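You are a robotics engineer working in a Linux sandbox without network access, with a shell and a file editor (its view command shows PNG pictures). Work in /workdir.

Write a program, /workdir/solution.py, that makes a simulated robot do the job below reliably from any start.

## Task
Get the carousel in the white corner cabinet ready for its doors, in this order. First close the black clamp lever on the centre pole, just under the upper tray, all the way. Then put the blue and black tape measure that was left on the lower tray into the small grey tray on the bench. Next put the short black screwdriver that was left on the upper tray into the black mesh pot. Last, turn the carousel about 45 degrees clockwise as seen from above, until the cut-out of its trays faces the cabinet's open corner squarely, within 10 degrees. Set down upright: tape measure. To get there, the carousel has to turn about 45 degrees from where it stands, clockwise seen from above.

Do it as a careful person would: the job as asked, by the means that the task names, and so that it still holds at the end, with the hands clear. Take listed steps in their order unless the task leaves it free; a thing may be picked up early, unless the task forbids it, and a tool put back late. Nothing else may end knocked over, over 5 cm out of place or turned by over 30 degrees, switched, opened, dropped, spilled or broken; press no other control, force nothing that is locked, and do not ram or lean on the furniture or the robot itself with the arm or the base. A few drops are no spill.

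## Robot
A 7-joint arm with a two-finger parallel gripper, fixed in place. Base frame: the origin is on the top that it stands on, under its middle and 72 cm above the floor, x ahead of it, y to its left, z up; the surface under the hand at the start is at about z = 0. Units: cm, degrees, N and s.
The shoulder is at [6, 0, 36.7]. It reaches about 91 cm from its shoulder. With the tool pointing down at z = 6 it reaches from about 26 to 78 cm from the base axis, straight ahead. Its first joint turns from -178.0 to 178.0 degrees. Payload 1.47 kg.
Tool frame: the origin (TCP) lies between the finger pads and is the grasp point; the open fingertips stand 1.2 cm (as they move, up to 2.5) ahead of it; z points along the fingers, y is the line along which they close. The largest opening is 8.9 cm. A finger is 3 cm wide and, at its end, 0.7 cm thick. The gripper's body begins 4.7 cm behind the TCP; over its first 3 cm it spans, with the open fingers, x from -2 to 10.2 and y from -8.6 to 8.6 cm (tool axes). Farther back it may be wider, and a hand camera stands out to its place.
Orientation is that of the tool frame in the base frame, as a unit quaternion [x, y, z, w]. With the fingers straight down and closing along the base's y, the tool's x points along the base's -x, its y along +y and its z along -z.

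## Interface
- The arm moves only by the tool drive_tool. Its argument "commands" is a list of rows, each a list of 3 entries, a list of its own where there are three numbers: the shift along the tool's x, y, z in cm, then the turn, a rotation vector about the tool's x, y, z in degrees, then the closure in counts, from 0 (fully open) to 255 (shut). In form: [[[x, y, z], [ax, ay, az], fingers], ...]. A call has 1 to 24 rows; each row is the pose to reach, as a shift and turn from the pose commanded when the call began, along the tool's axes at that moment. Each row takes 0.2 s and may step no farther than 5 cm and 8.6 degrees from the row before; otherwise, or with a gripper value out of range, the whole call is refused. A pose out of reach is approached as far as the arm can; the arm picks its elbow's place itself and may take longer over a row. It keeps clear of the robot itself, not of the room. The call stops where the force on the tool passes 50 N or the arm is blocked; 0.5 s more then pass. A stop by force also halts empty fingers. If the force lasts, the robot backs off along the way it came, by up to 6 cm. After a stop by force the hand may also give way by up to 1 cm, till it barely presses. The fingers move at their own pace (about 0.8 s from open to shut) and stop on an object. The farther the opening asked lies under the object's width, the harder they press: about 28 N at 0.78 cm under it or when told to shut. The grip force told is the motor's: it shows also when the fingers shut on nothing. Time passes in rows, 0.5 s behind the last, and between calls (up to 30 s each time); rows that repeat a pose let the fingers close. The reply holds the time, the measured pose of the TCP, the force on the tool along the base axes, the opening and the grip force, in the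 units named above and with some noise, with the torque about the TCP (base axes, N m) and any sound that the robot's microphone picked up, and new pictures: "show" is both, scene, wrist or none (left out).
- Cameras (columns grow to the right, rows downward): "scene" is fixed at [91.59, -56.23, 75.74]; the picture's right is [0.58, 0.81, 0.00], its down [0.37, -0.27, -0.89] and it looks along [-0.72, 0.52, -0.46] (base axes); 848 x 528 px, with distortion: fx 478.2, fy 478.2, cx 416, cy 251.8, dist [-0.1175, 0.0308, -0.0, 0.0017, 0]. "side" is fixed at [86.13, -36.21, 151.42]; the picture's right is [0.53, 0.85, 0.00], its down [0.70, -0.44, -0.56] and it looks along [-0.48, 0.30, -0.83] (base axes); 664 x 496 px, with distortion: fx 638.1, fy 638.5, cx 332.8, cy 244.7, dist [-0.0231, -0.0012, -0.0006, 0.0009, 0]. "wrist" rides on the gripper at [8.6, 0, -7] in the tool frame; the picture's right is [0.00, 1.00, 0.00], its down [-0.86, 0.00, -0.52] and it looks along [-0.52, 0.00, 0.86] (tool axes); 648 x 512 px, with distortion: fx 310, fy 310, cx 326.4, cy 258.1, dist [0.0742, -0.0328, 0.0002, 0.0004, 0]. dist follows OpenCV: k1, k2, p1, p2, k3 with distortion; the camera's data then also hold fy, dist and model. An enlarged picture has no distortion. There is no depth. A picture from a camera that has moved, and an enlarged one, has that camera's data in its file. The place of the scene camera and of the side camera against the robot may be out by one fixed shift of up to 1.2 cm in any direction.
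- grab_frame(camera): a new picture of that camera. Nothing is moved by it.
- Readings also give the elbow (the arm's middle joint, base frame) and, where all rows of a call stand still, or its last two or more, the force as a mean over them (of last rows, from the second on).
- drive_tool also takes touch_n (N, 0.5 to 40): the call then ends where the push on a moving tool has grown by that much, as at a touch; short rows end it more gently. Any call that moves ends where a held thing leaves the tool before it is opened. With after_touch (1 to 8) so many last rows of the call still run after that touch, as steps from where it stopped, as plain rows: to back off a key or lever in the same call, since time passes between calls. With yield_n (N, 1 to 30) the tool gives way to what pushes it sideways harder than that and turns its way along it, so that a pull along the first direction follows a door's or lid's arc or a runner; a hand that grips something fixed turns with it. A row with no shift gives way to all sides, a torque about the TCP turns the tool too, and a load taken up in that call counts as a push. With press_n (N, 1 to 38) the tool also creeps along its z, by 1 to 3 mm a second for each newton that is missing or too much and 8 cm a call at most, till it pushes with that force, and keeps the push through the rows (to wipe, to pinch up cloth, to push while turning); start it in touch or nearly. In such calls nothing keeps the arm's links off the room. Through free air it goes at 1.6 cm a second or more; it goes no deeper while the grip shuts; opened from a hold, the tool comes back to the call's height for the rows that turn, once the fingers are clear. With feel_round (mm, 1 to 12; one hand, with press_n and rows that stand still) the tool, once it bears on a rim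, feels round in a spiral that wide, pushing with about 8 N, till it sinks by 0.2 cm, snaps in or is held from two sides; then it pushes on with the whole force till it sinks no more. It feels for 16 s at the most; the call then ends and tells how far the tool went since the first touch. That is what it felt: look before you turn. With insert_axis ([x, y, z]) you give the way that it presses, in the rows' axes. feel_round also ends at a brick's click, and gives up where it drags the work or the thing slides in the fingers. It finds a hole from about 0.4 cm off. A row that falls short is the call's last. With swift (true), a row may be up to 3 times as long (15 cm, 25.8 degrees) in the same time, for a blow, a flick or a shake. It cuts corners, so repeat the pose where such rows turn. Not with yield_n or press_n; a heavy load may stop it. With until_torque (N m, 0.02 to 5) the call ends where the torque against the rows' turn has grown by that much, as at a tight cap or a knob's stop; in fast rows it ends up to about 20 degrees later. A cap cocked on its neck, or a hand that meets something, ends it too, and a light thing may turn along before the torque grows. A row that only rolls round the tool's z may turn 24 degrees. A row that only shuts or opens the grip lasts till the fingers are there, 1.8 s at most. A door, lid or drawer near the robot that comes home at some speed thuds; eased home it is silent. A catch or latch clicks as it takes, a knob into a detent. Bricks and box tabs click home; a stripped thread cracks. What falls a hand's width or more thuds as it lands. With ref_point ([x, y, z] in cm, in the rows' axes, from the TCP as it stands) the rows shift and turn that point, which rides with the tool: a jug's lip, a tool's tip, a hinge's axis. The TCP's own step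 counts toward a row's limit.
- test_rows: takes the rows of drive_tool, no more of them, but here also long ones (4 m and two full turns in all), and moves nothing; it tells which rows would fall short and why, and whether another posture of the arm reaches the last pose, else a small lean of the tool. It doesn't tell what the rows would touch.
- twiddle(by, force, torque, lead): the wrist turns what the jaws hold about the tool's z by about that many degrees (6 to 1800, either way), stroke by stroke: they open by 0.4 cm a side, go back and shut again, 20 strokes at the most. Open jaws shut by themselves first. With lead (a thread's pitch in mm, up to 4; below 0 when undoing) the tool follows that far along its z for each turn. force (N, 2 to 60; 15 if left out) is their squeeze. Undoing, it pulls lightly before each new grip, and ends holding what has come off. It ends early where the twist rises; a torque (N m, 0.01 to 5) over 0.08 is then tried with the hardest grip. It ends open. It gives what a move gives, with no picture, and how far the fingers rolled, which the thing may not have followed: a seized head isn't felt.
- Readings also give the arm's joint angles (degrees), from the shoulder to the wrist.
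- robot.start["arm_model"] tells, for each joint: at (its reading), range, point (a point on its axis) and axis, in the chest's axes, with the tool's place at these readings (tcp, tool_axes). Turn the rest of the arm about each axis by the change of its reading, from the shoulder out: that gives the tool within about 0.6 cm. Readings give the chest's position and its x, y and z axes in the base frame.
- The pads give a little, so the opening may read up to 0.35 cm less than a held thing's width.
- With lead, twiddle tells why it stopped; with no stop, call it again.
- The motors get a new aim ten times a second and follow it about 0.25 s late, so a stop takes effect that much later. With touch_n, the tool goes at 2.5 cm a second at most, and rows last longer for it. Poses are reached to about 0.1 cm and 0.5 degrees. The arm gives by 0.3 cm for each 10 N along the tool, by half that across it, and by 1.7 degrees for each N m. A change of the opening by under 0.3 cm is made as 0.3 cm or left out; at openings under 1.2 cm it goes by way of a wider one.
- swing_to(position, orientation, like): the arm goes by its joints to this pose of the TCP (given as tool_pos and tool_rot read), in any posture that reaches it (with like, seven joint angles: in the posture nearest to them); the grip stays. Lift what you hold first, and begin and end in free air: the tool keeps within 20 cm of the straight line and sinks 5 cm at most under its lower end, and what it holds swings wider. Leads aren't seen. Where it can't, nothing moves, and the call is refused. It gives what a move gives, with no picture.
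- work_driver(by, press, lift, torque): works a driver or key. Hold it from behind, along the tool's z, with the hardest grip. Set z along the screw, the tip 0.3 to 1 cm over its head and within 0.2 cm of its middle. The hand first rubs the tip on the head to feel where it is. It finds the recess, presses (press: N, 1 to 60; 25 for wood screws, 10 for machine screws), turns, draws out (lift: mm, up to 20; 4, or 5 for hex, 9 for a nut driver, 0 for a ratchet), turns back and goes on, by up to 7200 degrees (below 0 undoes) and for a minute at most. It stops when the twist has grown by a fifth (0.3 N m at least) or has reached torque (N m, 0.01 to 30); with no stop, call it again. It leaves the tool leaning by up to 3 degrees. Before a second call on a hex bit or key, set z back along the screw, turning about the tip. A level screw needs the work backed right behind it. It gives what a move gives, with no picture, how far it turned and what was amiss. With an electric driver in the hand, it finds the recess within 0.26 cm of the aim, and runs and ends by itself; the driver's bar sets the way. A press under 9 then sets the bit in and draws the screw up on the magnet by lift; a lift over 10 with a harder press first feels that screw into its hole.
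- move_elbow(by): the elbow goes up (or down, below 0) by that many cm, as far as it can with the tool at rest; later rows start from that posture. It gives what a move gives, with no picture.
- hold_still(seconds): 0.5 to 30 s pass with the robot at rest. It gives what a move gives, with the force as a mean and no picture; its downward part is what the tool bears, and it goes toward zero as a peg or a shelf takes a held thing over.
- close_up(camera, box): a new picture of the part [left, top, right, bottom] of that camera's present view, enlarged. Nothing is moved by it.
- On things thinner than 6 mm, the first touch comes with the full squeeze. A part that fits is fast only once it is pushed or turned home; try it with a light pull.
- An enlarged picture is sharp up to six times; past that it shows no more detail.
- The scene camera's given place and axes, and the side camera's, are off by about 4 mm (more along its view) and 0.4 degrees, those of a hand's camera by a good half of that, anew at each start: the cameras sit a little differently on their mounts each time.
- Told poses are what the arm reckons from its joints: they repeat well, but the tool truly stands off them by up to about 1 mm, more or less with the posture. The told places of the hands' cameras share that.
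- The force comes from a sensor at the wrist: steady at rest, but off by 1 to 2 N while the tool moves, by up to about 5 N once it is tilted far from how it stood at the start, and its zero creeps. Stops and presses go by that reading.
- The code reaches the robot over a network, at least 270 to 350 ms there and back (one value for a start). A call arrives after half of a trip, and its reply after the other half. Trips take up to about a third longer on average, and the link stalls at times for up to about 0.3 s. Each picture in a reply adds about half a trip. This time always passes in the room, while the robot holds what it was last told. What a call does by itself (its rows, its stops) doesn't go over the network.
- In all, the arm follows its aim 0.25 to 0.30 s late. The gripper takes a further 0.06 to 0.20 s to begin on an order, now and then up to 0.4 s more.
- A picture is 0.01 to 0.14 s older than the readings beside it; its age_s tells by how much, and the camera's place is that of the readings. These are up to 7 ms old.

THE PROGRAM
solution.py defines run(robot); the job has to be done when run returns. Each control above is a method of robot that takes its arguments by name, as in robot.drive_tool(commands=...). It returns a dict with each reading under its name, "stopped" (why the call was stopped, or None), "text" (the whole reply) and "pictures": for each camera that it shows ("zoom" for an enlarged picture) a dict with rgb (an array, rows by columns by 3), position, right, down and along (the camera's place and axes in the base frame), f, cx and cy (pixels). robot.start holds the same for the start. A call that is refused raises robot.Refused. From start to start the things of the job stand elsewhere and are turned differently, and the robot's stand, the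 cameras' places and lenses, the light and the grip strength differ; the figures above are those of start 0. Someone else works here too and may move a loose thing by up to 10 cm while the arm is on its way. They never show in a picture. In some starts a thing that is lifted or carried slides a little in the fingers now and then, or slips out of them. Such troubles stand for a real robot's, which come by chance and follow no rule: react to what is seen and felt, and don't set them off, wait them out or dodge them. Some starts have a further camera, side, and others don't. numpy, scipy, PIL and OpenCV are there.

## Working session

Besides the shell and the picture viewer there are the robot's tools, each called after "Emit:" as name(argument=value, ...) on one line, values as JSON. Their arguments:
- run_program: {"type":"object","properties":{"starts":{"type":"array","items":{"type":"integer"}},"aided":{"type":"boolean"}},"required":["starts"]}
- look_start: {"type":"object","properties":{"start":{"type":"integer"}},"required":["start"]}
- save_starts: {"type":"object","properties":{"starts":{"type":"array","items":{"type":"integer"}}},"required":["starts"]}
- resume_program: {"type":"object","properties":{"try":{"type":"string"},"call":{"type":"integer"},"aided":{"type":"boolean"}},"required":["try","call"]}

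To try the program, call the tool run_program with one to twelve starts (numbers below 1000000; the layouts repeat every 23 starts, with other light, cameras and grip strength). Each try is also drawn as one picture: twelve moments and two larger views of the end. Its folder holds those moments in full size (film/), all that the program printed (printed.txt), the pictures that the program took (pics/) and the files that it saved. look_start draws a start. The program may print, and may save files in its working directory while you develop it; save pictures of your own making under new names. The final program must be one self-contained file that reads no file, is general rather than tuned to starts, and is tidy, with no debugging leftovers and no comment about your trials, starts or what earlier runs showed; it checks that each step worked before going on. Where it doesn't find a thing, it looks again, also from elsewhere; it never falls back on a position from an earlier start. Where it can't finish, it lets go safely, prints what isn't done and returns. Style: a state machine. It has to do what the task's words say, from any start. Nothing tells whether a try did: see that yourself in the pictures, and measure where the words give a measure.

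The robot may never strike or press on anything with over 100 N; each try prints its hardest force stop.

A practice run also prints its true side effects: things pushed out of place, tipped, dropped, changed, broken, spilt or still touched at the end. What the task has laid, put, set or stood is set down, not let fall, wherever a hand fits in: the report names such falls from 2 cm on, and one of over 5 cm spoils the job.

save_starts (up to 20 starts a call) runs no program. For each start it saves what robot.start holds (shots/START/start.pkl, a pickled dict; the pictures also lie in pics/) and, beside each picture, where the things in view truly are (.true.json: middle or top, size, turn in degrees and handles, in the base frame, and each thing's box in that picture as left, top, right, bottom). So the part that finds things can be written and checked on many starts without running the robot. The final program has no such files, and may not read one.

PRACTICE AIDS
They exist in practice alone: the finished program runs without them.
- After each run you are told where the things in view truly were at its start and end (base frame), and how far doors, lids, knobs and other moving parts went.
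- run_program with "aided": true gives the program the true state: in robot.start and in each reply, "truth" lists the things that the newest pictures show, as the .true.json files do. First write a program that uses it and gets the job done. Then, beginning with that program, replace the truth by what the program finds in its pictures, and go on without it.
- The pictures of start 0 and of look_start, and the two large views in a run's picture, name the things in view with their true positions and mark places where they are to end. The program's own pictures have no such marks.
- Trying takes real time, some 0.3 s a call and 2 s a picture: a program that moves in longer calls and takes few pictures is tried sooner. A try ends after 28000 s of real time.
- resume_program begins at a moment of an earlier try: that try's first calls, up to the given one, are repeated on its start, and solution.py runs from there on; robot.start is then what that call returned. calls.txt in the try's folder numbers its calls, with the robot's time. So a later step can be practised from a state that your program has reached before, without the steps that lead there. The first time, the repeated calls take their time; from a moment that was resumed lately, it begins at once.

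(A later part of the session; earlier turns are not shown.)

```bash
cd /workdir && cat src/d_vision.py
```

```text
# ---------------------------------------------------------------- pictures

def sample(image, pixels):
    """Interpolated values of an image at pixels of any shape."""
    flat = np.asarray(pixels, np.float32).reshape(-1, 2)
    rows = np.pad(flat, ((0, 1024 - len(flat) % 1024), (0, 0))).reshape(-1, 1024, 2)
    values = cv2.remap(image, rows, None, cv2.INTER_LINEAR, borderMode=cv2.BORDER_REPLICATE)
    return values.reshape(-1, *image.shape[2:])[:len(flat)].reshape(pixels.shape[:-1] + image.shape[2:])


def blur(image, sigma):
    return cv2.GaussianBlur(image, (0, 0), sigma)


def grid(*ranges):
    return np.stack(np.meshgrid(*ranges, indexing="ij"), -1).reshape(-1, len(ranges))


def span(reach, step):
    return np.arange(-reach, reach + step / 2, step)


class View:
    """A picture with its camera. The mount is the error in the camera's told place."""

    def __init__(self, picture, mount=np.eye(4)):
        self.light = np.log(np.asarray(picture["rgb"], np.float32) + 12)
        self.gray = self.light.mean(2)
        self.told = frame(picture["position"], np.column_stack([picture[k] for k in ("right", "down", "along")]))
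        self.pose, self.f = self.told @ mount, picture["f"]
        self.scale = np.array([self.f, picture.get("fy", self.f)])
        self.centre = np.array([picture["cx"], picture["cy"]])
        self.dist = np.array(picture.get("dist", np.zeros(5)), float)
        self.clear = np.zeros(self.gray.shape, np.float32)
        self.clear[2:-2, 2:-2] = 1

    @property
    def eye(self):
        return self.pose[:3, 3]

    @cached_property
    def blue(self):
        """From 0 to 1 at each pixel: whether it is clearly bluer than the greys of the picture."""
        tint = blur(self.light[..., 2] - self.light[..., 1], 0.6)
        return np.clip((tint - np.percentile(tint[::4, ::4], 80) - 0.1) / 0.16, 0, 1) * self.clear

    @cached_property
    def blue_sums(self):
        return cv2.integral(self.blue)

    def depth(self, points):
        return (points - self.eye) @ self.pose[:3, 2]

    def project(self, points):
        """Pixels of points; those behind the camera land far outside the picture."""
        p = to_local(self.pose, points)
        depth = np.maximum(p[..., 2], 1e-3)
        x, y = p[..., 0] / depth, p[..., 1] / depth
        k1, k2, p1, p2, k3 = self.dist
        r2 = np.minimum(x * x + y * y, 2.2)
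        gain = 1 + r2 * (k1 + r2 * (k2 + r2 * k3))
        xy = np.clip(x * y, -2, 2)
        bent = np.stack([x * gain + 2 * p1 * xy + p2 * (r2 + 2 * np.minimum(x * x, 2)),
                         y * gain + 2 * p2 * xy + p1 * (r2 + 2 * np.minimum(y * y, 2))], -1)
        return np.clip(bent * self.scale + self.centre, -9000, 9000)

    def hide(self, balls):
        """Mark what balls (x, y, z, radius) cover as unseen."""
        for *point, radius in balls:
            ahead = unit(point - self.eye)
            if self.depth(point) > radius and ahead @ self.pose[:3, 2] > 0.4:
                rim = to_base(tool_frame(point, ahead, self.pose[:3, 1]), arc(radius, 0, 340, 18))
                cv2.fillConvexPoly(self.clear, self.project(rim).astype(np.int32), 0)

    def sees(self, pixels):
        return sample(self.clear, pixels) > 0.5

    def shows(self, points):
        return self.sees(self.project(points))

    def rays(self, pixels):
        """Directions through pixels, in the camera's axes."""
        matrix = np.array([[self.scale[0], 0, self.centre[0]], [0, self.scale[1], self.centre[1]], [0, 0, 1]])
        flat = cv2.undistortPoints(np.asarray(pixels, float).reshape(-1, 1, 2), matrix, self.dist)[:, 0]
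        return unit(np.column_stack([flat, np.ones(len(flat))]))


# ---------------------------------------------------------------- finding the cabinet

class EdgeMap:
    """How well a picture shows an edge of each direction within some pixels of each place."""

    BINS = 16

    def __init__(self, view, spread):
        self.view = view
        dy, dx = np.gradient(blur(view.light, 1.0), axis=(0, 1))
        power = (dx * dx + dy * dy).sum(2)
        strength = power / (power + 0.002) * view.clear
        doubled = np.arctan2(2 * (dx * dy).sum(2), (dx * dx - dy * dy).sum(2))
        maps = []
        for k in range(self.BINS):
            response = blur(strength * np.exp(12 * (-np.cos(doubled - 2 * np.pi * k / self.BINS) - 1)), 1.0)
            maps.append(blur(cv2.dilate(response, np.ones((2 * spread + 1,) * 2)), 0.5 + spread / 2))
        self.maps = np.array(maps) - np.mean(maps, 0)

    def support(self, points, tangents):
        pixels = self.view.project(points)
        along = self.view.project(points + 0.2 * tangents) - pixels
        k = np.round(np.arctan2(along[..., 1], along[..., 0]) / np.pi * self.BINS).astype(int) % self.BINS
        x, y = (np.clip(pixels[..., i] + 0.5, 0, self.maps.shape[2 - i] - 1).astype(int) for i in (0, 1))
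        return self.maps[k, y, x] * self.view.clear[y, x]


def cabinet_edges(step):
    """Points and tangents on the straight edges of the cabinet, its doors and the bench, in the cabinet frame."""
    lines = [((PANEL_FRONT, side, 3), (PANEL_FRONT, side, 80)) for side in (PANEL_INNER, PANEL_OUTER)]
    lines += [((b, a, z), (b, a, top)) for (a, b, z), (_, _, top) in lines]
    lines += [((PANEL_BACK, PANEL_OUTER, 3), (PANEL_BACK, PANEL_OUTER, 80)), ((0, 0, 12), (0, 0, 70)),
              ((PANEL_BACK, PANEL_OUTER, 0), (PANEL_FRONT, PANEL_OUTER, 0)),
              ((BENCH_EDGE, 30, 0), (BENCH_EDGE, 120, 0))]
    for left, right in DOOR_SIDES:
        corners = np.array([(left, DOOR_ENDS[1]), (left, DOOR_ENDS[0]), (right, DOOR_ENDS[0]), (right, DOOR_ENDS[1])])
        lines += [((*a, DOOR_TOP), (*b, DOOR_TOP)) for a, b in zip(corners, corners[1:])]
    edges = [(p, unit(b - a)) for a, b in np.array(lines, float)
             for p in np.linspace(a, b, int(np.linalg.norm(b - a) / step) + 2)[1:-1]]
    return np.array(edges).swapaxes(0, 1) @ rot(Z, 45)


def edge_support(maps, places, step):
    """How well the cabinet's edges show for each of its places (x, y, yaw)."""
    points, tangents = cabinet_edges(step)
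    scores = []
    for some in np.array_split(places, len(places) // 2000 + 1):
        back = rot(Z, -some[:, 2])
        placed = points @ back + some[:, None] * [1, 1, 0], tangents @ back
        scores.append(sum(m.support(*placed).mean(1) for m in maps))
    return np.concatenate(scores)


def guess_cabinet(views):
    """The cabinet's rough frame: anywhere within reach, with its open corner towards the robot."""
    far, side, yaw = grid(np.arange(45, 90, 3.0), span(39, 3.0), np.arange(0, 360, 3.0)).T
    places = np.column_stack([(-far[:, None] * heading(yaw) - side[:, None] * heading(yaw + 90))[:, :2], yaw])
    nearby = grid(*[span(1, 1)] * 3)
    for spread, keep, step in ((7, 150, 10), (4, 30, 5), (2, 8, 3), (1, 1, 2)):
        maps = [EdgeMap(view, spread) for view in views]
        for _ in range(3 if spread < 7 else 1):
            if spread < 7:
                places = np.unique((places[:, None] + nearby * spread / 3).reshape(-1, 3).round(2), axis=0)
            places = places[np.argsort(-edge_support(maps, places, step))[:keep]]
    return flat_frame(*places[0])


def rib_shift(view, carousel, level):
    """The shift of the carousel, up to 4 cm, that lays its ribs on the dark lines in the picture."""
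    cell, reach = 0.2, 4.0
    axis = span(RAIL_RADIUS + reach, cell)
    x, y = np.meshgrid(axis, axis)
    pixels = view.project(to_base(carousel, np.stack([x, y, np.full_like(x, level)], -1)))
    lines = cv2.morphologyEx(blur(sample(view.gray, pixels), 0.8), cv2.MORPH_BLACKHAT, np.ones((7, 7)))
    lines = np.minimum(lines, 0.2) * view.sees(pixels)
    rim = int(reach / cell)
    x, y = x[rim:-rim, rim:-rim], y[rim:-rim, rim:-rim]
    off_rib = np.abs(np.hypot(x, y)[..., None] - RIB_RADII).min(-1)
    pattern = ((off_rib < 0.4) - 0.8 / 2.7 * (off_rib >= 0.4) * (off_rib < 1.75)) * (np.abs(bearing((x, y))) > RIB_END)
    match = cv2.matchTemplate(lines, pattern.astype(np.float32), cv2.TM_CCORR)
    row, column = np.unravel_index(match.argmax(), match.shape)
    return carousel[:3, :3] @ [column * cell - reach, row * cell - reach, 0]


def rib_marks(view, centre, bearings):
    """Look across each rib at each bearing: where its middle is, whether it shows, and whether it could."""
    across = span(1.4, 0.05)
    pixels = view.project(centre + (RIB_RADII[:, None, None] + across)[..., None] * heading(bearings)[:, None])
    profiles = np.lib.stride_tricks.sliding_window_view(sample(view.gray, pixels), 29, axis=-1)
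    depth = profiles @ np.concatenate([np.ones(7) / 14, -np.ones(15) / 15, np.ones(7) / 14])
    slope = profiles[..., :7].mean(-1) - profiles[..., -7:].mean(-1)
    best = depth.argmax(-1)[..., None].clip(1, depth.shape[-1] - 2)
    before, peak, after = (np.take_along_axis(depth, best + i, -1)[..., 0] for i in (-1, 0, 1))
    fraction = np.clip((before - after) / (2 * (before - 2 * peak + after) - 1e-9), -1, 1)
    middle = across[14 + best[..., 0]] + 0.05 * fraction
    could = view.sees(pixels).all(-1) & (np.linalg.norm(pixels[..., -1, :] - pixels[..., 0, :], axis=-1) > 8)
    could &= (np.abs(np.take_along_axis(slope, best, -1)[..., 0]) < 0.1) & (peak < 0.5)
    points = centre + (RIB_RADII[:, None] + middle)[..., None] * heading(bearings)
    return points, could & (peak > 0.07) & (peak >= np.maximum(before, after)), could


def rib_turn(view, cabinet, level):
    """The carousel's turn from where its ribs end, or None if no end is in plain sight."""
    bearings = np.arange(-180, 180, 0.5)
    centre = to_base(cabinet, level * Z)
    points, shows, could = rib_marks(view, centre, bearings + bearing(cabinet[:3, 0]))
    in_place = np.abs(np.linalg.norm(points - centre, axis=-1) - RIB_RADII[:, None]) < 0.25
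    votes = (1.0 * (shows & in_place) - (could & ~shows))[2:].sum(0)
    turns = np.arange(-180, 180, 0.25)
    fit = (np.abs(wrap(bearings - turns[:, None])) > RIB_END) @ votes
    best = fit.argmax()
    rivals = np.abs(wrap(turns - turns[best])) > 4
    return turns[best] if fit[best] - fit[rivals].max() > 16 else None


class RibFit:
    """Learns the wrist camera's mount and the pole's place from the ribs, picture by picture.

    The unknowns are the mount's shift and turn, the pole's shift, and a small error of each picture's own.
    """

    MOUNT_DOUBT = np.array([0.2, 0.2, 0.5, 0.25, 0.25, 0.25])
    OWN_DOUBT = np.array([0.08, 0.08, 0.08, 0.15, 0.15, 0.15])

    def __init__(self):
        self.count, self.error = 0, np.zeros(6)
        self.firmness = np.diag(1 / np.append(self.MOUNT_DOUBT, [20, 20]))

    @property
    def mount(self):
        return self.mount_of(self.error)

    @staticmethod
    def mount_of(error):
        return frame(error[:3], Rotation.from_rotvec(error[3:], degrees=True).as_matrix())

    def camera(self, view, x):
        return view.told @ self.mount_of(self.error + x[:6] + x[8:])

    def add(self, view, carousel, level):
        """Take in a picture of a tray and correct its camera. Returns the pole's place; None if few ribs agree."""
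        centre, x = carousel[:3, 3] + level * Z, np.zeros(14)
        bearings = bearing(carousel[:3, 0]) + np.arange(RIB_END + 5, 355 - RIB_END, 2.0)
        for _ in range(3):
            view.pose = self.camera(view, x)
            points, shows, _ = rib_marks(view, centre + [*x[6:8], 0], bearings)
            if shows.sum() < 80:
                break
            pixels = view.project(points[shows])
            outward = unit(points[shows] - centre)
            weight = np.minimum(np.linalg.norm(view.project(points[shows] + 0.1 * outward) - pixels, axis=1) * 10, 12)
            marks = view, centre, view.rays(pixels), RIB_RADII[np.nonzero(shows)[0]], weight
            fit = least_squares(self.misses, x, args=marks)
            x, agree = fit.x, np.abs(fit.fun[:-14]) < 0.3
        if shows.sum() < 80 or agree.sum() < max(80, 0.6 * len(agree)) or np.abs(fit.fun[-14:]).max() > 5:
            view.pose = view.told @ self.mount
            return None
        view.pose = self.camera(view, x)
        self.firmness = np.linalg.cholesky(np.linalg.inv(np.linalg.inv(fit.jac.T @ fit.jac)[:8, :8])).T
        self.count, self.error = self.count + 1, self.error + x[:6]
        return carousel[:3, 3] + [*x[6:8], 0]

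    def misses(self, x, view, centre, rays, radii, weight):
        """How far the marks lie off their ribs, with stray ones played down, and the unknowns off what was known."""
        camera = self.camera(view, x)
        ways = rays @ camera[:3, :3].T
        hits = camera[:3, 3] + ways * (centre[2] - camera[2, 3]) / ways[:, 2:]
        pixels = weight * (np.linalg.norm(hits[:, :2] - centre[:2] - x[6:8], axis=1) - radii)
        return np.concatenate([0.25 * np.sign(pixels) * np.sqrt(np.log1p(4 * pixels ** 2)), self.firmness @ x[:8],
                               x[8:] / self.OWN_DOUBT])


def lever_opening(view, carousel):
    """How far the lever stands open, from where its dark blade lies in the picture; None if it is not seen."""
    pieces = list(zip(LEVER_SPINE[1:], LEVER_SPINE[2:]))
    blade = np.vstack([np.linspace(a, b, 9)[1:-1] for a, b in pieces])
    normals = np.repeat([unit((b - a)[::-1] * [1, -1]) for a, b in pieces], 7, axis=0)
    across = blade + np.array([-1.3, -0.25, 0, 0.25, 1.3])[:, None, None] * normals
    openings = np.arange(-8.0, LEVER_TRAVEL + 12)
    pixels = view.project(to_base(carousel, [lever_points(across, opening) for opening in openings]))
    shade = sample(blur(view.gray, 1.5), pixels)
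    fit = (np.tanh((shade[:, [0, -1]].min(1) - shade[:, 1:-1].max(1)) / 0.2) * view.sees(pixels).all(1)).mean(1)
    return openings[fit > 0.8 * fit.max()].mean() if fit.max() > 0.25 else None


# ---------------------------------------------------------------- finding things

def lathe(profile, axis=Z, count=16):
    """Points of a turned body, from (place along the axis, radius) pairs."""
    spokes = rot(axis, np.arange(count) * 360 / count) @ np.roll(axis, 1)
    return np.vstack([at * axis + radius * spokes for at, radius in profile])


def rounded_box(half, radius, z):
    return np.vstack([arc(radius, a, a + 90, 3, z) + np.sign(heading(a + 45)) * [*(half - radius), 0]
                      for a in range(0, 360, 90)])


# A part of a thing is convex and darker than its surroundings in some mix of the colours (lighter, if its weight is
# negative). A part with a face does not count from straight behind. A rest is the thing's pose round the middle of its
# blot, with that middle's height. The blot is the radius of a ring that clears the thing, the size that of a ball round
# it. A search tries so many blots at these yaws. Blue lists the thing's blue patches.
Part = namedtuple("Part", "points weight colours face", defaults=(None,))
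Looks = namedtuple("Looks", "parts rests blot size yaws tries blue", defaults=(None,))
DARK, WARM, GREY = (0.8, 0.6, 0.6), (2.4, 1.6, 0.0), (10.0, 0.0, -7.5)


def patches(pose, profile, count):
    """Patches of a turned body's surface: their middles, and their outward normals times their areas."""
    a = lathe(profile, Z, count).reshape(-1, count, 3)
    b = np.roll(a, -1, 1)
    middles, areas = (a[:-1] + a[1:] + b[:-1] + b[1:]) / 4, np.cross(b[:-1] - a[1:], b[1:] - a[:-1]) / 2
    return np.stack([to_base(pose, middles), areas @ pose[:3, :3].T], 2).reshape(-1, 2, 3)


def tape_looks():
    """A dark case with a blue button and two blue discs, one partly under a label and one under a belt clip."""
    side = [(-3.5, -3.35), (3.5, -3.35), (3.47, 0), (2.55, 2.5), (1.35, 3.25), (0, 3.4), (-1.3, 3.15), (-2.6, 2.5),
            (-3.3, 1.25), (-3.62, -0.1)]
    layers = (-1.55, 0.94), (-1.35, 1), (1.35, 1), (1.55, 0.94)
    case = [(x * shrink, y, z * shrink) for x, z in side for y, shrink in layers]
    blue = [patches(frame([2.12, 0, 2.64], rot(Y, 35)), [(0, 1.0), (0.35, 0.8), (0.45, 0)], 8)]
    for tilt, cover in ((90, (1.95, 1.15)), (-90, (1.1, 2.3))):
        disc = patches(frame([-0.16, 0, 0.08], rot(X, tilt)), [(1.56, 2.85), (1.8, 2.5), (1.8, 1.9), (1.8, 1.2)], 18)
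        blue.append(disc[(np.abs(disc[:, 0, ::2] - [-0.16, 0.08]) > cover).any(1)])
    blue = np.vstack(blue)
    rests = [(frame(0 * Z, axes), height) for axes, height in TAPE_STANCES]
    body = Part(np.vstack([case, blue[::2, 0]]), 1.0, (3.0, 0.6, -0.9))
    return Looks([body], rests, 5.5, 6.0, np.arange(0, 360, 15), 100, blue)


def leaning_drivers():
    """The ways that the screwdriver can stand in the pot, on its tip, in the pot's frame."""
    poses = [flat_frame(0, 0, yaw) @ frame([x, y, POT_FLOOR], rot(Y, 90 + lean)) @ frame(-DRIVER_TIP * X)
             for yaw, lean, x, y in grid(np.arange(0, 360, 15), np.arange(5, 61, 5), span(3.5, 0.7), span(1, 1))]
    poses = np.array(poses)
    handle = np.linalg.norm((poses @ [-3.5, 0, 0, 1])[:, :2], axis=1)
    return poses[(handle > 1.4) & (handle < 2.6)]


HANDLE = Part(lathe([(-4.55, 1.08), (-4.07, 1.7), (-3, 1.82), (0.28, 1.3), (0.43, 1.05)], X, 12), 0.7, DARK)
LOOKS = {
    "handle": Looks([HANDLE], [], 3.6, 6.5, [], 0),
    "tape": tape_looks(),
    "driver": Looks([HANDLE, Part(lathe([(3.3, 0.3), (4.3, 0.3), (DRIVER_TIP, 0.12)], X, 8), 0.3, DARK, X)],
                    [(shifted(DRIVER_REST, [2.4, 0, -1.6]), 1.6)], 3.6, 6.5, np.arange(0, 360, 10), 100),
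    "pot": Looks([Part(lathe([(POT_HEIGHT - 0.2, 4.17)], Z, 32), 0.35, WARM),
                  Part(lathe([(POT_HEIGHT - 0.2, 3.75)], Z, 32), -0.3, WARM),
                  Part(lathe([(0.1, 4.05), (0.6, 4.05)], Z, 24), 0.35, WARM)],
                 [(frame(-3 * Z), 3.0)], 7.5, 8.5, np.zeros(1), 4000),
    "bin": Looks([Part(np.vstack([rounded_box(BIN_HALF + 0.12, 0.9, BIN_HEIGHT - 0.1),
                                  rounded_box(BIN_HALF - 0.3, 0.7, 0.1)]), 1.0, GREY)],
                 [(frame(-2 * Z), 2.0)], 10.5, 11.0, np.arange(0, 180, 15), 600)}


class Finder:
    """Lays the outline of a thing on a picture."""

    DIRECTIONS = heading(np.arange(0, 360, 12.0))[:, :2].T
    SHARES = (np.arange(48) + 0.5) / 48

    def __init__(self, name, view, blue_weight=3.0):
        self.looks, self.view, self.blue_weight, self.images = LOOKS[name], view, blue_weight, {}

    def image(self, colours, gap):
        key = colours, max(round(2 * np.log2(gap)), 0)
        if key not in self.images:
            mix = self.view.blue if colours == "blue" else self.view.light @ np.float32(colours)
            self.images[key] = blur(mix, 0.6 * 2 ** (key[1] / 2))
        return self.images[key]

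    def outline(self, points, poses):
        """Evenly spaced pixels on the convex outline of the points at each pose, and the outward normals there."""
        pixels = self.view.project(points @ poses[:, :3, :3].swapaxes(1, 2) + poses[:, None, :3, 3])
        corners = np.take_along_axis(pixels, (pixels @ self.DIRECTIONS).argmax(1)[..., None], 1)
        sides = np.roll(corners, -1, 1) - corners
        lengths = np.linalg.norm(sides, axis=-1) + 1e-6
        ends = np.cumsum(lengths, 1)
        along = self.SHARES * ends[:, -1:]
        row, k = np.arange(len(poses))[:, None], (along[..., None] > ends[:, None]).sum(-1)
        tangents = sides[row, k] / lengths[row, k, None]
        spots = corners[row, k] + tangents * (along - ends[row, k] + lengths[row, k])[..., None]
        return spots, tangents[..., ::-1] * [1, -1]

    def shares_in_sight(self, poses):
        return np.mean([self.view.sees(self.outline(part.points, poses)[0]) for part in self.looks.parts], (0, 2))

    def scores(self, poses, reach):
        """For each pose, from -1 to 1: the contrast across the outline, taken this far to both sides."""
        view, total, weights = self.view, 0, 0
        gap = np.clip(reach * view.f / max(np.median(view.depth(poses[:, :3, 3])), 5), 1, 20)
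        to_eye = np.einsum("ni,nij->nj", unit(view.eye - poses[:, :3, 3]), poses[:, :3, :3])
        for points, weight, colours, face in self.looks.parts:
            if face is not None:
                weight = weight * np.clip(3 * (to_eye @ face + 0.93), 0, 1)
            image, (spots, normals) = self.image(colours, gap), self.outline(points, poses)
            contrast = np.tanh(sample(image, spots + gap * normals) - sample(image, spots - gap * normals))
            seen = view.sees(spots)
            total += weight * (contrast * seen).sum(1) / np.maximum(seen.sum(1), 0.7 * len(self.SHARES))
            weights += np.abs(weight)
        if self.looks.blue is not None:
            total += self.blue_weight * self.blue_overlap(poses, to_eye, gap)
            weights += self.blue_weight
        return total / weights

    def blue_round(self, points):
        """The area, in square cm, of what is blue in the picture round each point."""
        scale = self.view.f / np.maximum(self.view.depth(points), 5)
        corners = self.view.project(points) + np.array([-4.8, 4.8])[:, None, None] * scale[:, None]
        (left, top), (right, bottom) = np.clip(corners, 0, self.view.gray.shape[::-1]).astype(int).swapaxes(1, 2)
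        sums = self.view.blue_sums
        return (sums[bottom, right] - sums[bottom, left] - sums[top, right] + sums[top, left]) / scale ** 2

    def blue_overlap(self, poses, to_eye, gap):
        """For each pose, from 0 to 1: how well the thing's blue patches and the picture's blue cover each other."""
        middles, normals = self.looks.blue.swapaxes(0, 1)
        pixels = self.view.project(middles @ poses[:, :3, :3].swapaxes(1, 2) + poses[:, None, :3, 3])
        areas = np.maximum(to_eye @ normals.T, 0) * self.view.sees(pixels)
        found = (areas * sample(self.image("blue", gap / 2), pixels)).sum(1)
        return 2 * found / (areas.sum(1) + np.maximum(self.blue_round(poses[:, :3, 3]), found) + 0.5)

    def score(self, pose, reach=0.2):
        return self.scores(pose[None], reach)[0]

    def refine(self, pose, reaches=(0.3, 0.15)):
        """Slide and turn a pose on its level until it fits best."""
        moves = grid(span(1, 1), span(1, 1), 80 / self.looks.size * span(int(len(self.looks.yaws) > 1), 1))
        for reach in reaches:
            for step in (reach, reach / 2.5):
                for _ in range(12):
                    poses = moved_in_plane(pose, step * moves, frame(pose[:3, 3]))
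                    best = (self.scores(poses, reach) - 1e-5 * moves.any(1)).argmax()
                    pose = poses[best]
                    if not moves[best].any():
                        break
        return pose

    def blots(self, room, level, height, near, within, count):
        """Points this high over a surface at which the picture has a blot of the thing's size and colours."""
        view = self.view
        points = grid(span(within, 0.9), span(within, 0.9), [0]) + [*near[:2], level + height]
        points = points[view.shows(points) & room.has_surface(level, points) & (view.depth(points) > 5)]
        for above in (other for other in LEVELS if level + height < other < view.eye[2]):
            share = (above - level - height) / (view.eye[2] - level - height)
            points = points[~room.has_surface(above, points + share * (view.eye - points))]
        if len(points) <= count:
            return points
        ring = self.looks.blot * (view.f / view.depth(points))[:, None, None] * self.DIRECTIONS.T[::2]
        middle, size, likeness = view.project(points)[:, None], np.median(ring[:, 0, 0]), 0
        for colours in {part.colours for part in self.looks.parts}:
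            image = self.image(colours, 0.1 * size)
            likeness += np.tanh(1.5 * (sample(image, middle + ring) - sample(image, middle + 0.2 * ring)) - 0.5).mean(1)
        if self.looks.blue is not None:
            likeness += 2 * np.tanh(self.blue_round(points) / 2)
        return points[np.argsort(-likeness)[:count]]

    def search(self, room, levels, near, within):
        """The best poses of the thing at rest, each in a place or a stance of its own, best first."""
        fits, yaws = [], self.looks.yaws
        for level, (rest, height) in itertools.product(levels, self.looks.rests):
            points = self.blots(room, level, height, near, within, self.looks.tries)
            poses = np.tile(np.eye(4), (len(points), len(yaws), 1, 1))
            poses[..., :3, :3], poses[..., :3, 3] = rot(Z, yaws), points[:, None]
            poses = (poses @ rest).reshape(-1, 4, 4)
            scores = self.scores(poses, 0.5) if len(poses) else np.zeros(0)
            for _ in range(6):
                if scores.max(initial=0) > 0.15:
                    best = poses[scores.argmax()]
                    fits.append(self.refine(best, (0.5, 0.25)))
                    other = np.linalg.norm(poses[:, :3] - best[:3], axis=1) @ [4, 0, 0, 1] > 2.5
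                    poses, scores = poses[other], scores[other]
        return sorted(fits, key=self.score, reverse=True)
```

```bash
cd /workdir && cat src/e_motion.py src/f_work.py
```

```text
# ---------------------------------------------------------------- moving

class Setback(Exception):
    """A step did not work out; the state machine decides what follows."""


class Slipped(Setback):
    """The held thing has left the fingers."""


class Lost(Setback):
    """A thing was not found anywhere."""


class Hand:
    """Moves the robot and keeps its latest readings."""

    def __init__(self, robot, planner):
        self.robot, self.planner, self.arm = robot, planner, planner.arm
        self.counts, self.load = 0, None
        self.note(robot.start)
        self.camera = np.linalg.inv(self.pose) @ View(robot.start["pictures"]["wrist"]).pose

    def note(self, reply):
        self.reply = reply
        self.q = np.array(reply["joint angles"], float)
        self.pose = frame(reply["tool_pos"], Rotation.from_quat(reply["tool_rot"]).as_matrix())
        self.opening = reply["grip_width"]
        if self.load is not None and (self.opening < 0.1 or "left the tool" in (reply["stopped"] or "")):
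            self.load = None
            raise Slipped("the held thing left the fingers")
        return reply["stopped"]

    def command(self, control, **arguments):
        """Give the robot an order that moves it. Returns why it was stopped, or None."""
        try:
            return self.note(getattr(self.robot, control)(**arguments))
        except self.robot.Refused as refusal:
            raise Setback(f"{control} was refused: {refusal}") from refusal

    def balls(self, with_load):
        """Balls round the fingers, and round what they hold, in the base frame."""
        balls = np.vstack([finger_balls(self.opening)] + ([self.load] if with_load and self.load is not None else []))
        return np.column_stack([to_base(self.pose, balls[:, :3]), balls[:, 3] + 0.35])

    def weigh(self):
        self.command("hold_still", seconds=0.6)
        return -self.reply["contact_force"][2]

    def set_opening(self, opening):
        self.counts = int(np.clip(round(255 * (1 - opening / FULL_OPENING)), 0, 255))
        self.command("drive_tool", commands=[[[0, 0, 0], [0, 0, 0], self.counts]])

    def drive(self, poses, step=1.5, **options):
        """Drive the tool straight from pose to pose. Returns why it was stopped, or None."""
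        rows = [p for a, b in zip([self.pose, *poses], poses) for p in between(a, b, step, 4 * step)]
        for i in range(0, len(rows), 23):
            commands = [[*(v.tolist() for v in offset(self.pose, p)), self.counts] for p in rows[i:i + 23]]
            stopped = self.command("drive_tool", commands=commands + commands[-1:], **options)
            if stopped:
                return stopped
        return None

    def short_of(self, pose):
        return np.linalg.norm(self.pose[:3, 3] - pose[:3, 3])

    def swing(self, way):
        """Go along joint waypoints. Returns False if the arm strayed from them."""
        for a, b in zip(way, way[1:]):
            for q in self.legs(a, b):
                pose = self.arm.pose(q)[0]
                stopped = self.command("swing_to", position=pose[:3, 3].tolist(), like=q.tolist(),
                                       orientation=Rotation.from_matrix(pose[:3, :3]).as_quat().tolist())
                if stopped:
                    self.weigh()
                    raise Setback(f"a swing was stopped: {stopped}")
                if self.planner.apart(self.q, q) > 3 or self.planner.effort(self.q, q) > 30:
                    return False
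        return True

    def legs(self, a, b):
        """Split a joint move into legs that keep the tool near the straight line, and are safe with another elbow.

        Short legs are slow ones, so a load goes in short legs.
        """
        links = self.arm.links(np.linspace(a, b, 7))
        poses, rise = links[6] @ self.arm.tool, self.arm.elbow_rise(links)
        bow = np.linalg.norm(poses[:, :3, 3] - np.linspace(*poses[[0, -1], :3, 3], 7), axis=1).max()
        gentle = self.load is None or np.linalg.norm(poses[-1, :3, 3] - poses[0, :3, 3]) < 6
        if gentle and self.planner.effort(a, b) < 70 and bow < 4 and rise[0] - rise[-1] < max(3, rise[-1] - 4):
            kept = self.arm.reach(poses[-1], a)[0][0]
            others = np.linspace(a, self.arm.reach(poses[-1], [kept, 2 * b - kept])[0], 9)[2:].reshape(-1, 7)
            arm_room = self.planner.arm_clearance(others, self.opening, self.load).min()
            hand_room = self.planner.hand_clearance(self.arm.pose(others), self.opening, self.load).min()
            if self.planner.effort(kept, b) < 6 or min(arm_room + 0.7, hand_room) > 0:
                return [b]
        return self.legs(a, (a + b) / 2) + self.legs((a + b) / 2, b)

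    def go(self, postures):
        """Move to one of the postures by a free path; returns its index."""
        for _ in range(4):
            way = PathSearch(self.planner, self.q, postures, self.opening, self.load).find(120)
            if way is None:
                break
            if self.swing(way):
                return int(np.argmin(self.planner.effort(np.array(postures), way[-1])))
        raise Setback("no free path was found")

    def aim_camera(self, eyes, target):
        """Point the wrist camera at the target from one of the places, the earlier the better.

        If it can be, the target is set high in the picture, clear of the fingers. An empty hand opens there.
        """
        cameras = [tool_frame(eye, target - eye, np.cross(target - eye, X + 0.3 * Y + 0.1 * Z)) for eye in eyes]
        choices = grid(range(len(eyes)), range(0, 360, 30), (-16, 0) if self.load is None else (-16,))
        poses = np.array([cameras[i] @ frame(0 * Z, rot(Z, roll) @ rot(X, tilt)) @ np.linalg.inv(self.camera)
                          for i, roll, tilt in choices]).reshape(-1, 4, 4)
        opening = FULL_OPENING if self.load is None else self.opening
        room = self.planner.hand_clearance(poses, opening, self.load)
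        good = np.nonzero(room > 1.5)[0]
        merits = np.minimum(room[good], 3) - choices[good] @ [0.15, 0, 0.1]
        ways = self.planner.ranked(poses[good, None], merits, self.q, opening, self.load)
        if not ways:
            raise Setback("no posture reaches the place to look from")
        self.go([first for _, first, _ in ways[:6]])
        if self.load is None and self.counts:
            self.set_opening(FULL_OPENING)

    def has_room(self, course, margin, without=()):
        """Whether the arm and the hand can drive a course that begins where they are."""
        course = np.array(course)
        arm_room = self.planner.follow(self.q[None], course[None], self.opening, self.load)[2][0]
        hand_room = self.planner.hand_clearance(course[1:], self.opening, self.load, without).min()
        return arm_room > -0.4 and hand_room > margin

    def drive_to_any(self, poses):
        """Drive straight to the first of the poses for which there is room."""
        for pose in poses:
            if self.has_room([self.pose, *between(self.pose, pose, 3, 10)], 1.0):
                self.drive([pose], step=2)
                return


# ---------------------------------------------------------------- grasps and places
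# A grasp is the tool's pose in the frame of the thing that it holds.
# It may begin twisted, come in flat from its standoff, and open by its gap beyond the width.

Grasp = namedtuple("Grasp", "tool width merit twist flat standoff gap", defaults=(0, False, 8, 3.0))
RECEPTACLE = {"tape": "bin", "driver": "pot"}
RELEASE_GAP = {"tape": 1.4, "driver": 0.6}
HOVER = {"tape": 9.0, "driver": 11.5}
LEAST_ROOM = {"tape": 0.2, "driver": 0.45}


def tape_grasps(up):
    """Grasps across the tape measure's width, which also turn it into line, or across its length or height."""
    low, high, towards_top = -0.2 * up, 0.7 * up, 0.8 * (Z - up[2] * up)
    kinds = ((Y, 3.2, 2.0, (0.6 * up, 1.7 * up), span(33, 11)),
             (X, 7.0, 0.0, (low, high, high + towards_top), span(12, 12)),
             (Z, 6.7, 0.0, (low, high), span(12, 12)))
    for closing, width, merit, spots, twists in (kind for kind in kinds if abs(kind[0] @ up) < 0.5):
        for angle, pads, sign, twist, flat in itertools.product(span(75, 7.5), spots, (1, -1), twists, (False, True)):
            along = rot(closing, angle) @ -up
            worth = merit - 0.3 * pads @ up - 0.03 * width * abs(twist) - 0.1 * flat + 2 * min(-along[2], 0.65)
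            yield Grasp(tool_frame(pads - PADS * along, along, sign * closing), width, worth, twist, flat)


def driver_grasp(lean, side, x=-4.05, merit=0.0):
    """A grasp on the lying screwdriver's handle with the fingers' corners just off the ground.

    With a positive lean the hand is behind the handle and points towards the tip.
    """
    along = rot(Y, -lean) @ -Z
    sin, cos = np.abs(along[[0, 2]])
    tool = tool_frame([x, 0, 2.5 * cos + 1.5 * sin + 0.45], along, side * Y)
    return Grasp(np.linalg.inv(DRIVER_REST) @ tool, HANDLE_WIDTH, merit)


def butt_grasps():
    """Grasps at the handle's end, so that the screwdriver can go deep into the pot with its tip first."""
    for lean, side in itertools.product(range(0, 50, 8), (1, -1)):
        yield driver_grasp(lean, side, merit=-abs(lean - 28) / 25)


def shifting_grasps():
    """Grasps that only serve to lay the screwdriver better: on the handle, the shank, or the handle's two ends."""
    for lean, side in itertools.product(range(-45, 46, 15), (1, -1)):
        merit = -abs(lean) / 40
        handle = driver_grasp(lean, side, -2.8 - 0.8 * np.sin(np.radians(lean)), merit)
        yield from (handle, handle._replace(gap=1.3, merit=merit - 1))
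        if abs(lean) <= 15:
            shank = driver_grasp(lean, side, 2.6 - 2.5 * np.sin(np.radians(lean)), merit - 2)
            yield from (shank._replace(width=0.6, gap=gap) for gap in (2.4, 1.3))
        along = rot(X, lean) @ rot(Y, -6.6) @ -Z
        ends = tool_frame(0.45 * X - 2.7 * along, along, side * X) @ frame(-2.5 * side * Y)
        yield from (Grasp(ends, 4.95, merit - 3, gap=gap) for gap in (2.0, 1.0))


def distrusted(grasp, failed):
    """The grasp, with less merit for what it has in common with those that failed."""
    common = sum((grasp.width == f.width and grasp.twist == f.twist) + alike(grasp.tool, f.tool) for f in failed)
    return grasp._replace(merit=grasp.merit - 1.5 * common)


def tape_staging(axes, height):
    """The tape measure in a stance; if it lies, its top is towards the hand."""
    axes = rot(Z, 180 - bearing(axes[:, 2])) @ axes
    return frame(height * Z, axes), tool_frame([-0.6, 0, height + 1.4], rot(Y, -48) @ -Z, -Y), float(axes[2, 2] > 0.9)


# How a thing is laid so that a hand that comes along x can take it straight to its receptacle:
# its pose, the tool's pose, and a merit.
STAGINGS = {"driver": [(DRIVER_REST, DRIVER_REST @ driver_grasp(32, -1).tool, 0.0)],
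            "tape": [tape_staging(*stance) for stance in TAPE_STANCES]}


def pick_course(pose, grasp):
    """Tool poses from where the hand takes its last look, through the grasp, to where the thing is lifted."""
    tool = pose @ grasp.tool
    pads = tool[:3, 3] + PADS * tool[:3, 2]
    tool = frame(pads) @ flat_frame(0, 0, grasp.twist) @ shifted(tool, -pads)
    back = -tool[:3, 2] * [1, 1, 0.3 if grasp.flat else 1]
    lift = max(3.2, CLUTTER_TOP + 6.5 - tool[2, 3])
    return ([shifted(tool, share * grasp.standoff * back) for share in (1, 0.6, 0.3, 0)]
            + [shifted(tool, share * lift * Z) for share in (0.5, 1)])


def place_course(goal, height):
    height = max(height, 3.2, CLUTTER_TOP + 6.5 - goal[2, 3])
    return [shifted(goal, share * height * Z) for share in (1, 0.75, 0.5, 0.25, 0)]


def tape_places(bin_pose):
    """Upright poses of the tape measure in the grey tray, each with its merit."""
    for yaw, x, y in itertools.product(range(0, 360, 15), (-1.5, 0, 1.5), (-2.5, 0, 2.5)):
        yield bin_pose @ flat_frame(x, y, yaw, BIN_FLOOR + TAPE_HALF_HEIGHT), -0.1 * np.hypot(x, y)


def driver_places(pot_pose):
    """Poses of the screwdriver in the pot, its tip just over the floor, each with its merit."""
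    for yaw, lean, out, up in grid(range(0, 360, 30), span(20, 10), span(1.2, 0.4), (1.0, 1.5, 2.0, 2.6)):
        axes = rot(Y, 90 + lean)
        butt = [out, 0, POT_FLOOR + up + (DRIVER_TIP + 3.3) * np.cos(np.radians(lean))]
        yield pot_pose @ flat_frame(0, 0, yaw) @ frame(butt + 3.3 * axes[:, 0], axes), -1.5 * up


def carried(name, grasp):
    """The balls that cover a held thing, in the tool frame."""
    balls = LOAD_BALLS[name]
    return np.column_stack([to_local(grasp, balls[:, :3]), balls[:, 3]])


def lever_course(carousel, side, pitch):
    """Tool poses that sweep the lever shut with the edge of the closed fingers."""
    outward = carousel[:3, :3] @ heading(LEVER_BEARING)
    along = -rot(Z, side) @ outward * np.cos(np.radians(pitch)) - Z * np.sin(np.radians(pitch))
    closing = np.cross(along, rot(Z, side - 90) @ outward)
    contact = [lever_points([12.9, 27.85], opening) for opening in (92, 80, 68, 56, 44, 32, 20, 12, 5)]
    return [tool_frame(p + 1.5 * outward + 0.8 * Z, along, closing) for p in to_base(carousel, contact)]


def turning_course(cabinet, first, last, radius, flip, lean):
    """Tool poses that come down astride the upper tray's rail and take it round."""
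    along = rot(Y, lean) @ -Z
    astride = flat_frame(0, 0, -45) @ tool_frame([radius, RAIL_EDGE, UPPER_TRAY + RAIL_HEIGHT + 0.6], along, flip * Y)
    poses = [cabinet @ flat_frame(0, 0, turn) @ astride for turn in np.linspace(first, last, 10)]
    return [shifted(poses[0], 6 * Z), shifted(poses[0], 3 * Z), *poses, shifted(poses[-1], 3 * Z),
            shifted(poses[-1], 6 * Z)]


class Strategist:
    """Chooses grasps and places that the arm can reach with room to spare."""

    def __init__(self, planner):
        self.planner, self.room = planner, planner.room

    @staticmethod
    def gape(grasp):
        return min(grasp.width + grasp.gap + abs(grasp.twist) / 12, FULL_OPENING)

    def picks(self, name, grasps, near, tight):
        """Ways to pick the thing up, best first: the grasp, the first and the last posture."""
        pose = self.room.things[name]
        if tight:
            grasps = [g._replace(standoff=standoff, merit=g.merit + standoff / 3)
                      for g in grasps for standoff in (8, 4.5)]
        courses = np.array([pick_course(pose, g) for g in grasps])
        gapes, room = np.array([self.gape(g) for g in grasps]), np.zeros(len(grasps))
        for gape, width in {(self.gape(g), g.width) for g in grasps}:
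            some = (gapes == gape) & np.array([g.width == width for g in grasps])
            room[some] = np.minimum(self.planner.hand_clearance(courses[some, :4], gape).min(1),
                                    self.planner.hand_clearance(courses[some, 3:], width, None, [name]).min(1))
        good = np.nonzero(room > 0.15)[0]
        camera_low = np.minimum(courses[:, 0, 2, 0], 0) * (name == "tape")
        merits = [grasps[i].merit + 2 * min(room[i], 0.8) + camera_low[i] for i in good]
        ways = self.planner.ranked(courses[good], merits, near, FULL_OPENING, least=-0.8 * tight)
        return [(grasps[good[i]], first, last) for i, first, last in ways]

    def fitting(self, name, grasps):
        """The grasps that leave the hand room in the receptacle."""
        goals, room = np.array([goal for goal, _ in self.goals(name)[::5]]), {}
        for g in grasps:
            if g.tool.tobytes() not in room:
                gaps = self.planner.hand_clearance(goals @ g.tool, g.width + RELEASE_GAP[name], None, [name])
                room[g.tool.tobytes()] = gaps.max()
        return [g for g in grasps if room[g.tool.tobytes()] > LEAST_ROOM[name]]

    def places(self, name, goals, grasp, near, staged):
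        """Ways to set the held thing down at one of the goals, best first: tool pose and first posture."""
        load, width = carried(name, grasp.tool), grasp.width
        tools = np.array([goal @ grasp.tool for goal, _ in goals])
        ways_in = [self.planner.hand_clearance(frame(up * Z) @ tools, width, load, [name]) for up in (1.0, 4.0)]
        letting_go = self.planner.hand_clearance(tools, width + RELEASE_GAP[name], None, [name])
        room = np.minimum.reduce([letting_go, *ways_in])
        good = np.nonzero(room > (0.1 if staged else LEAST_ROOM[name]))[0]
        merits = [goals[i][1] + 6 * min(room[i], 1.0 if name == "tape" else 0.7) for i in good]
        courses = [place_course(tools[i], 0 if staged else HOVER[name]) for i in good]
        return [(tools[good[i]], first) for i, first, _ in self.planner.ranked(courses, merits, near, width, load)]

    def stages(self, name, point, near):
        """Places round a point, or by the receptacle, from which the thing can be picked up in the usual way."""
        room, stages, tools = self.room, [], []
        for middle in (point, room.things[RECEPTACLE[name]][:3, 3]):
            level = room.level_under(middle)
            turns = span(40, 10) if level in (LOWER_TRAY, UPPER_TRAY) else span(180, 30)[1:]
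            for spot in grid(span(16, 4), span(16, 4), [0]) + [*middle[:2], level]:
                around = spot + arc(7, 0, 330, 12)
                if room.has_surface(level, around).all() and all(room.level_under(p) == level for p in around):
                    for turn, (rest, usual, merit) in itertools.product(turns, STAGINGS[name]):
                        ground = frame(spot, rot(Z, 190 + turn) @ room.cabinet[:3, :3])
                        far = np.linalg.norm((spot - point)[:2])
                        stages.append((ground @ rest, merit - 0.05 * far - 0.02 * min(abs(turn), 40)))
                        tools.append(ground @ usual)
        if not stages:
            return []
        good = np.nonzero(self.planner.hand_clearance(tools, FULL_OPENING, None, [name]) > 0.3)[0]
        return [stages[i] for i in good[self.planner.within_reach(np.array(tools)[good], near, FULL_OPENING)]]

    def transfer(self, name, near, failed):
        """A grasp, a posture to begin it from, and stages to choose from if the thing has to be laid better first."""
        pose = self.room.things[name]
        rough = list(tape_grasps(pose[2, :3]) if name == "tape" else shifting_grasps())
        direct = self.fitting(name, rough) if name == "tape" else list(butt_grasps())
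        goals = {False: self.goals(name)}
        for tight, staged in itertools.product((False, True), repeat=2):
            if staged not in goals:
                goals[staged] = self.stages(name, pose[:3, 3], near)
            grasps = [distrusted(g, failed) for g in (rough if staged else direct)]
            for grasp, first, last in self.picks(name, grasps, near, tight) if grasps and goals[staged] else []:
                ways = self.places(name, goals[staged], grasp, last, staged)
                if ways and self.connected(name, grasp, last, [q for _, q in ways]):
                    return grasp, first, goals[staged] if staged else None
        raise Setback(f"no way was found to move the {name}")

    def goals(self, name):
        return list((tape_places if name == "tape" else driver_places)(self.room.things[RECEPTACLE[name]]))

    def connected(self, name, grasp, start, goals):
        pose = self.room.things.pop(name)
        search = PathSearch(self.planner, start, goals, grasp.width, carried(name, grasp.tool))
        found = search.connect(40) is not None
        self.room.things[name] = pose
        return found
```

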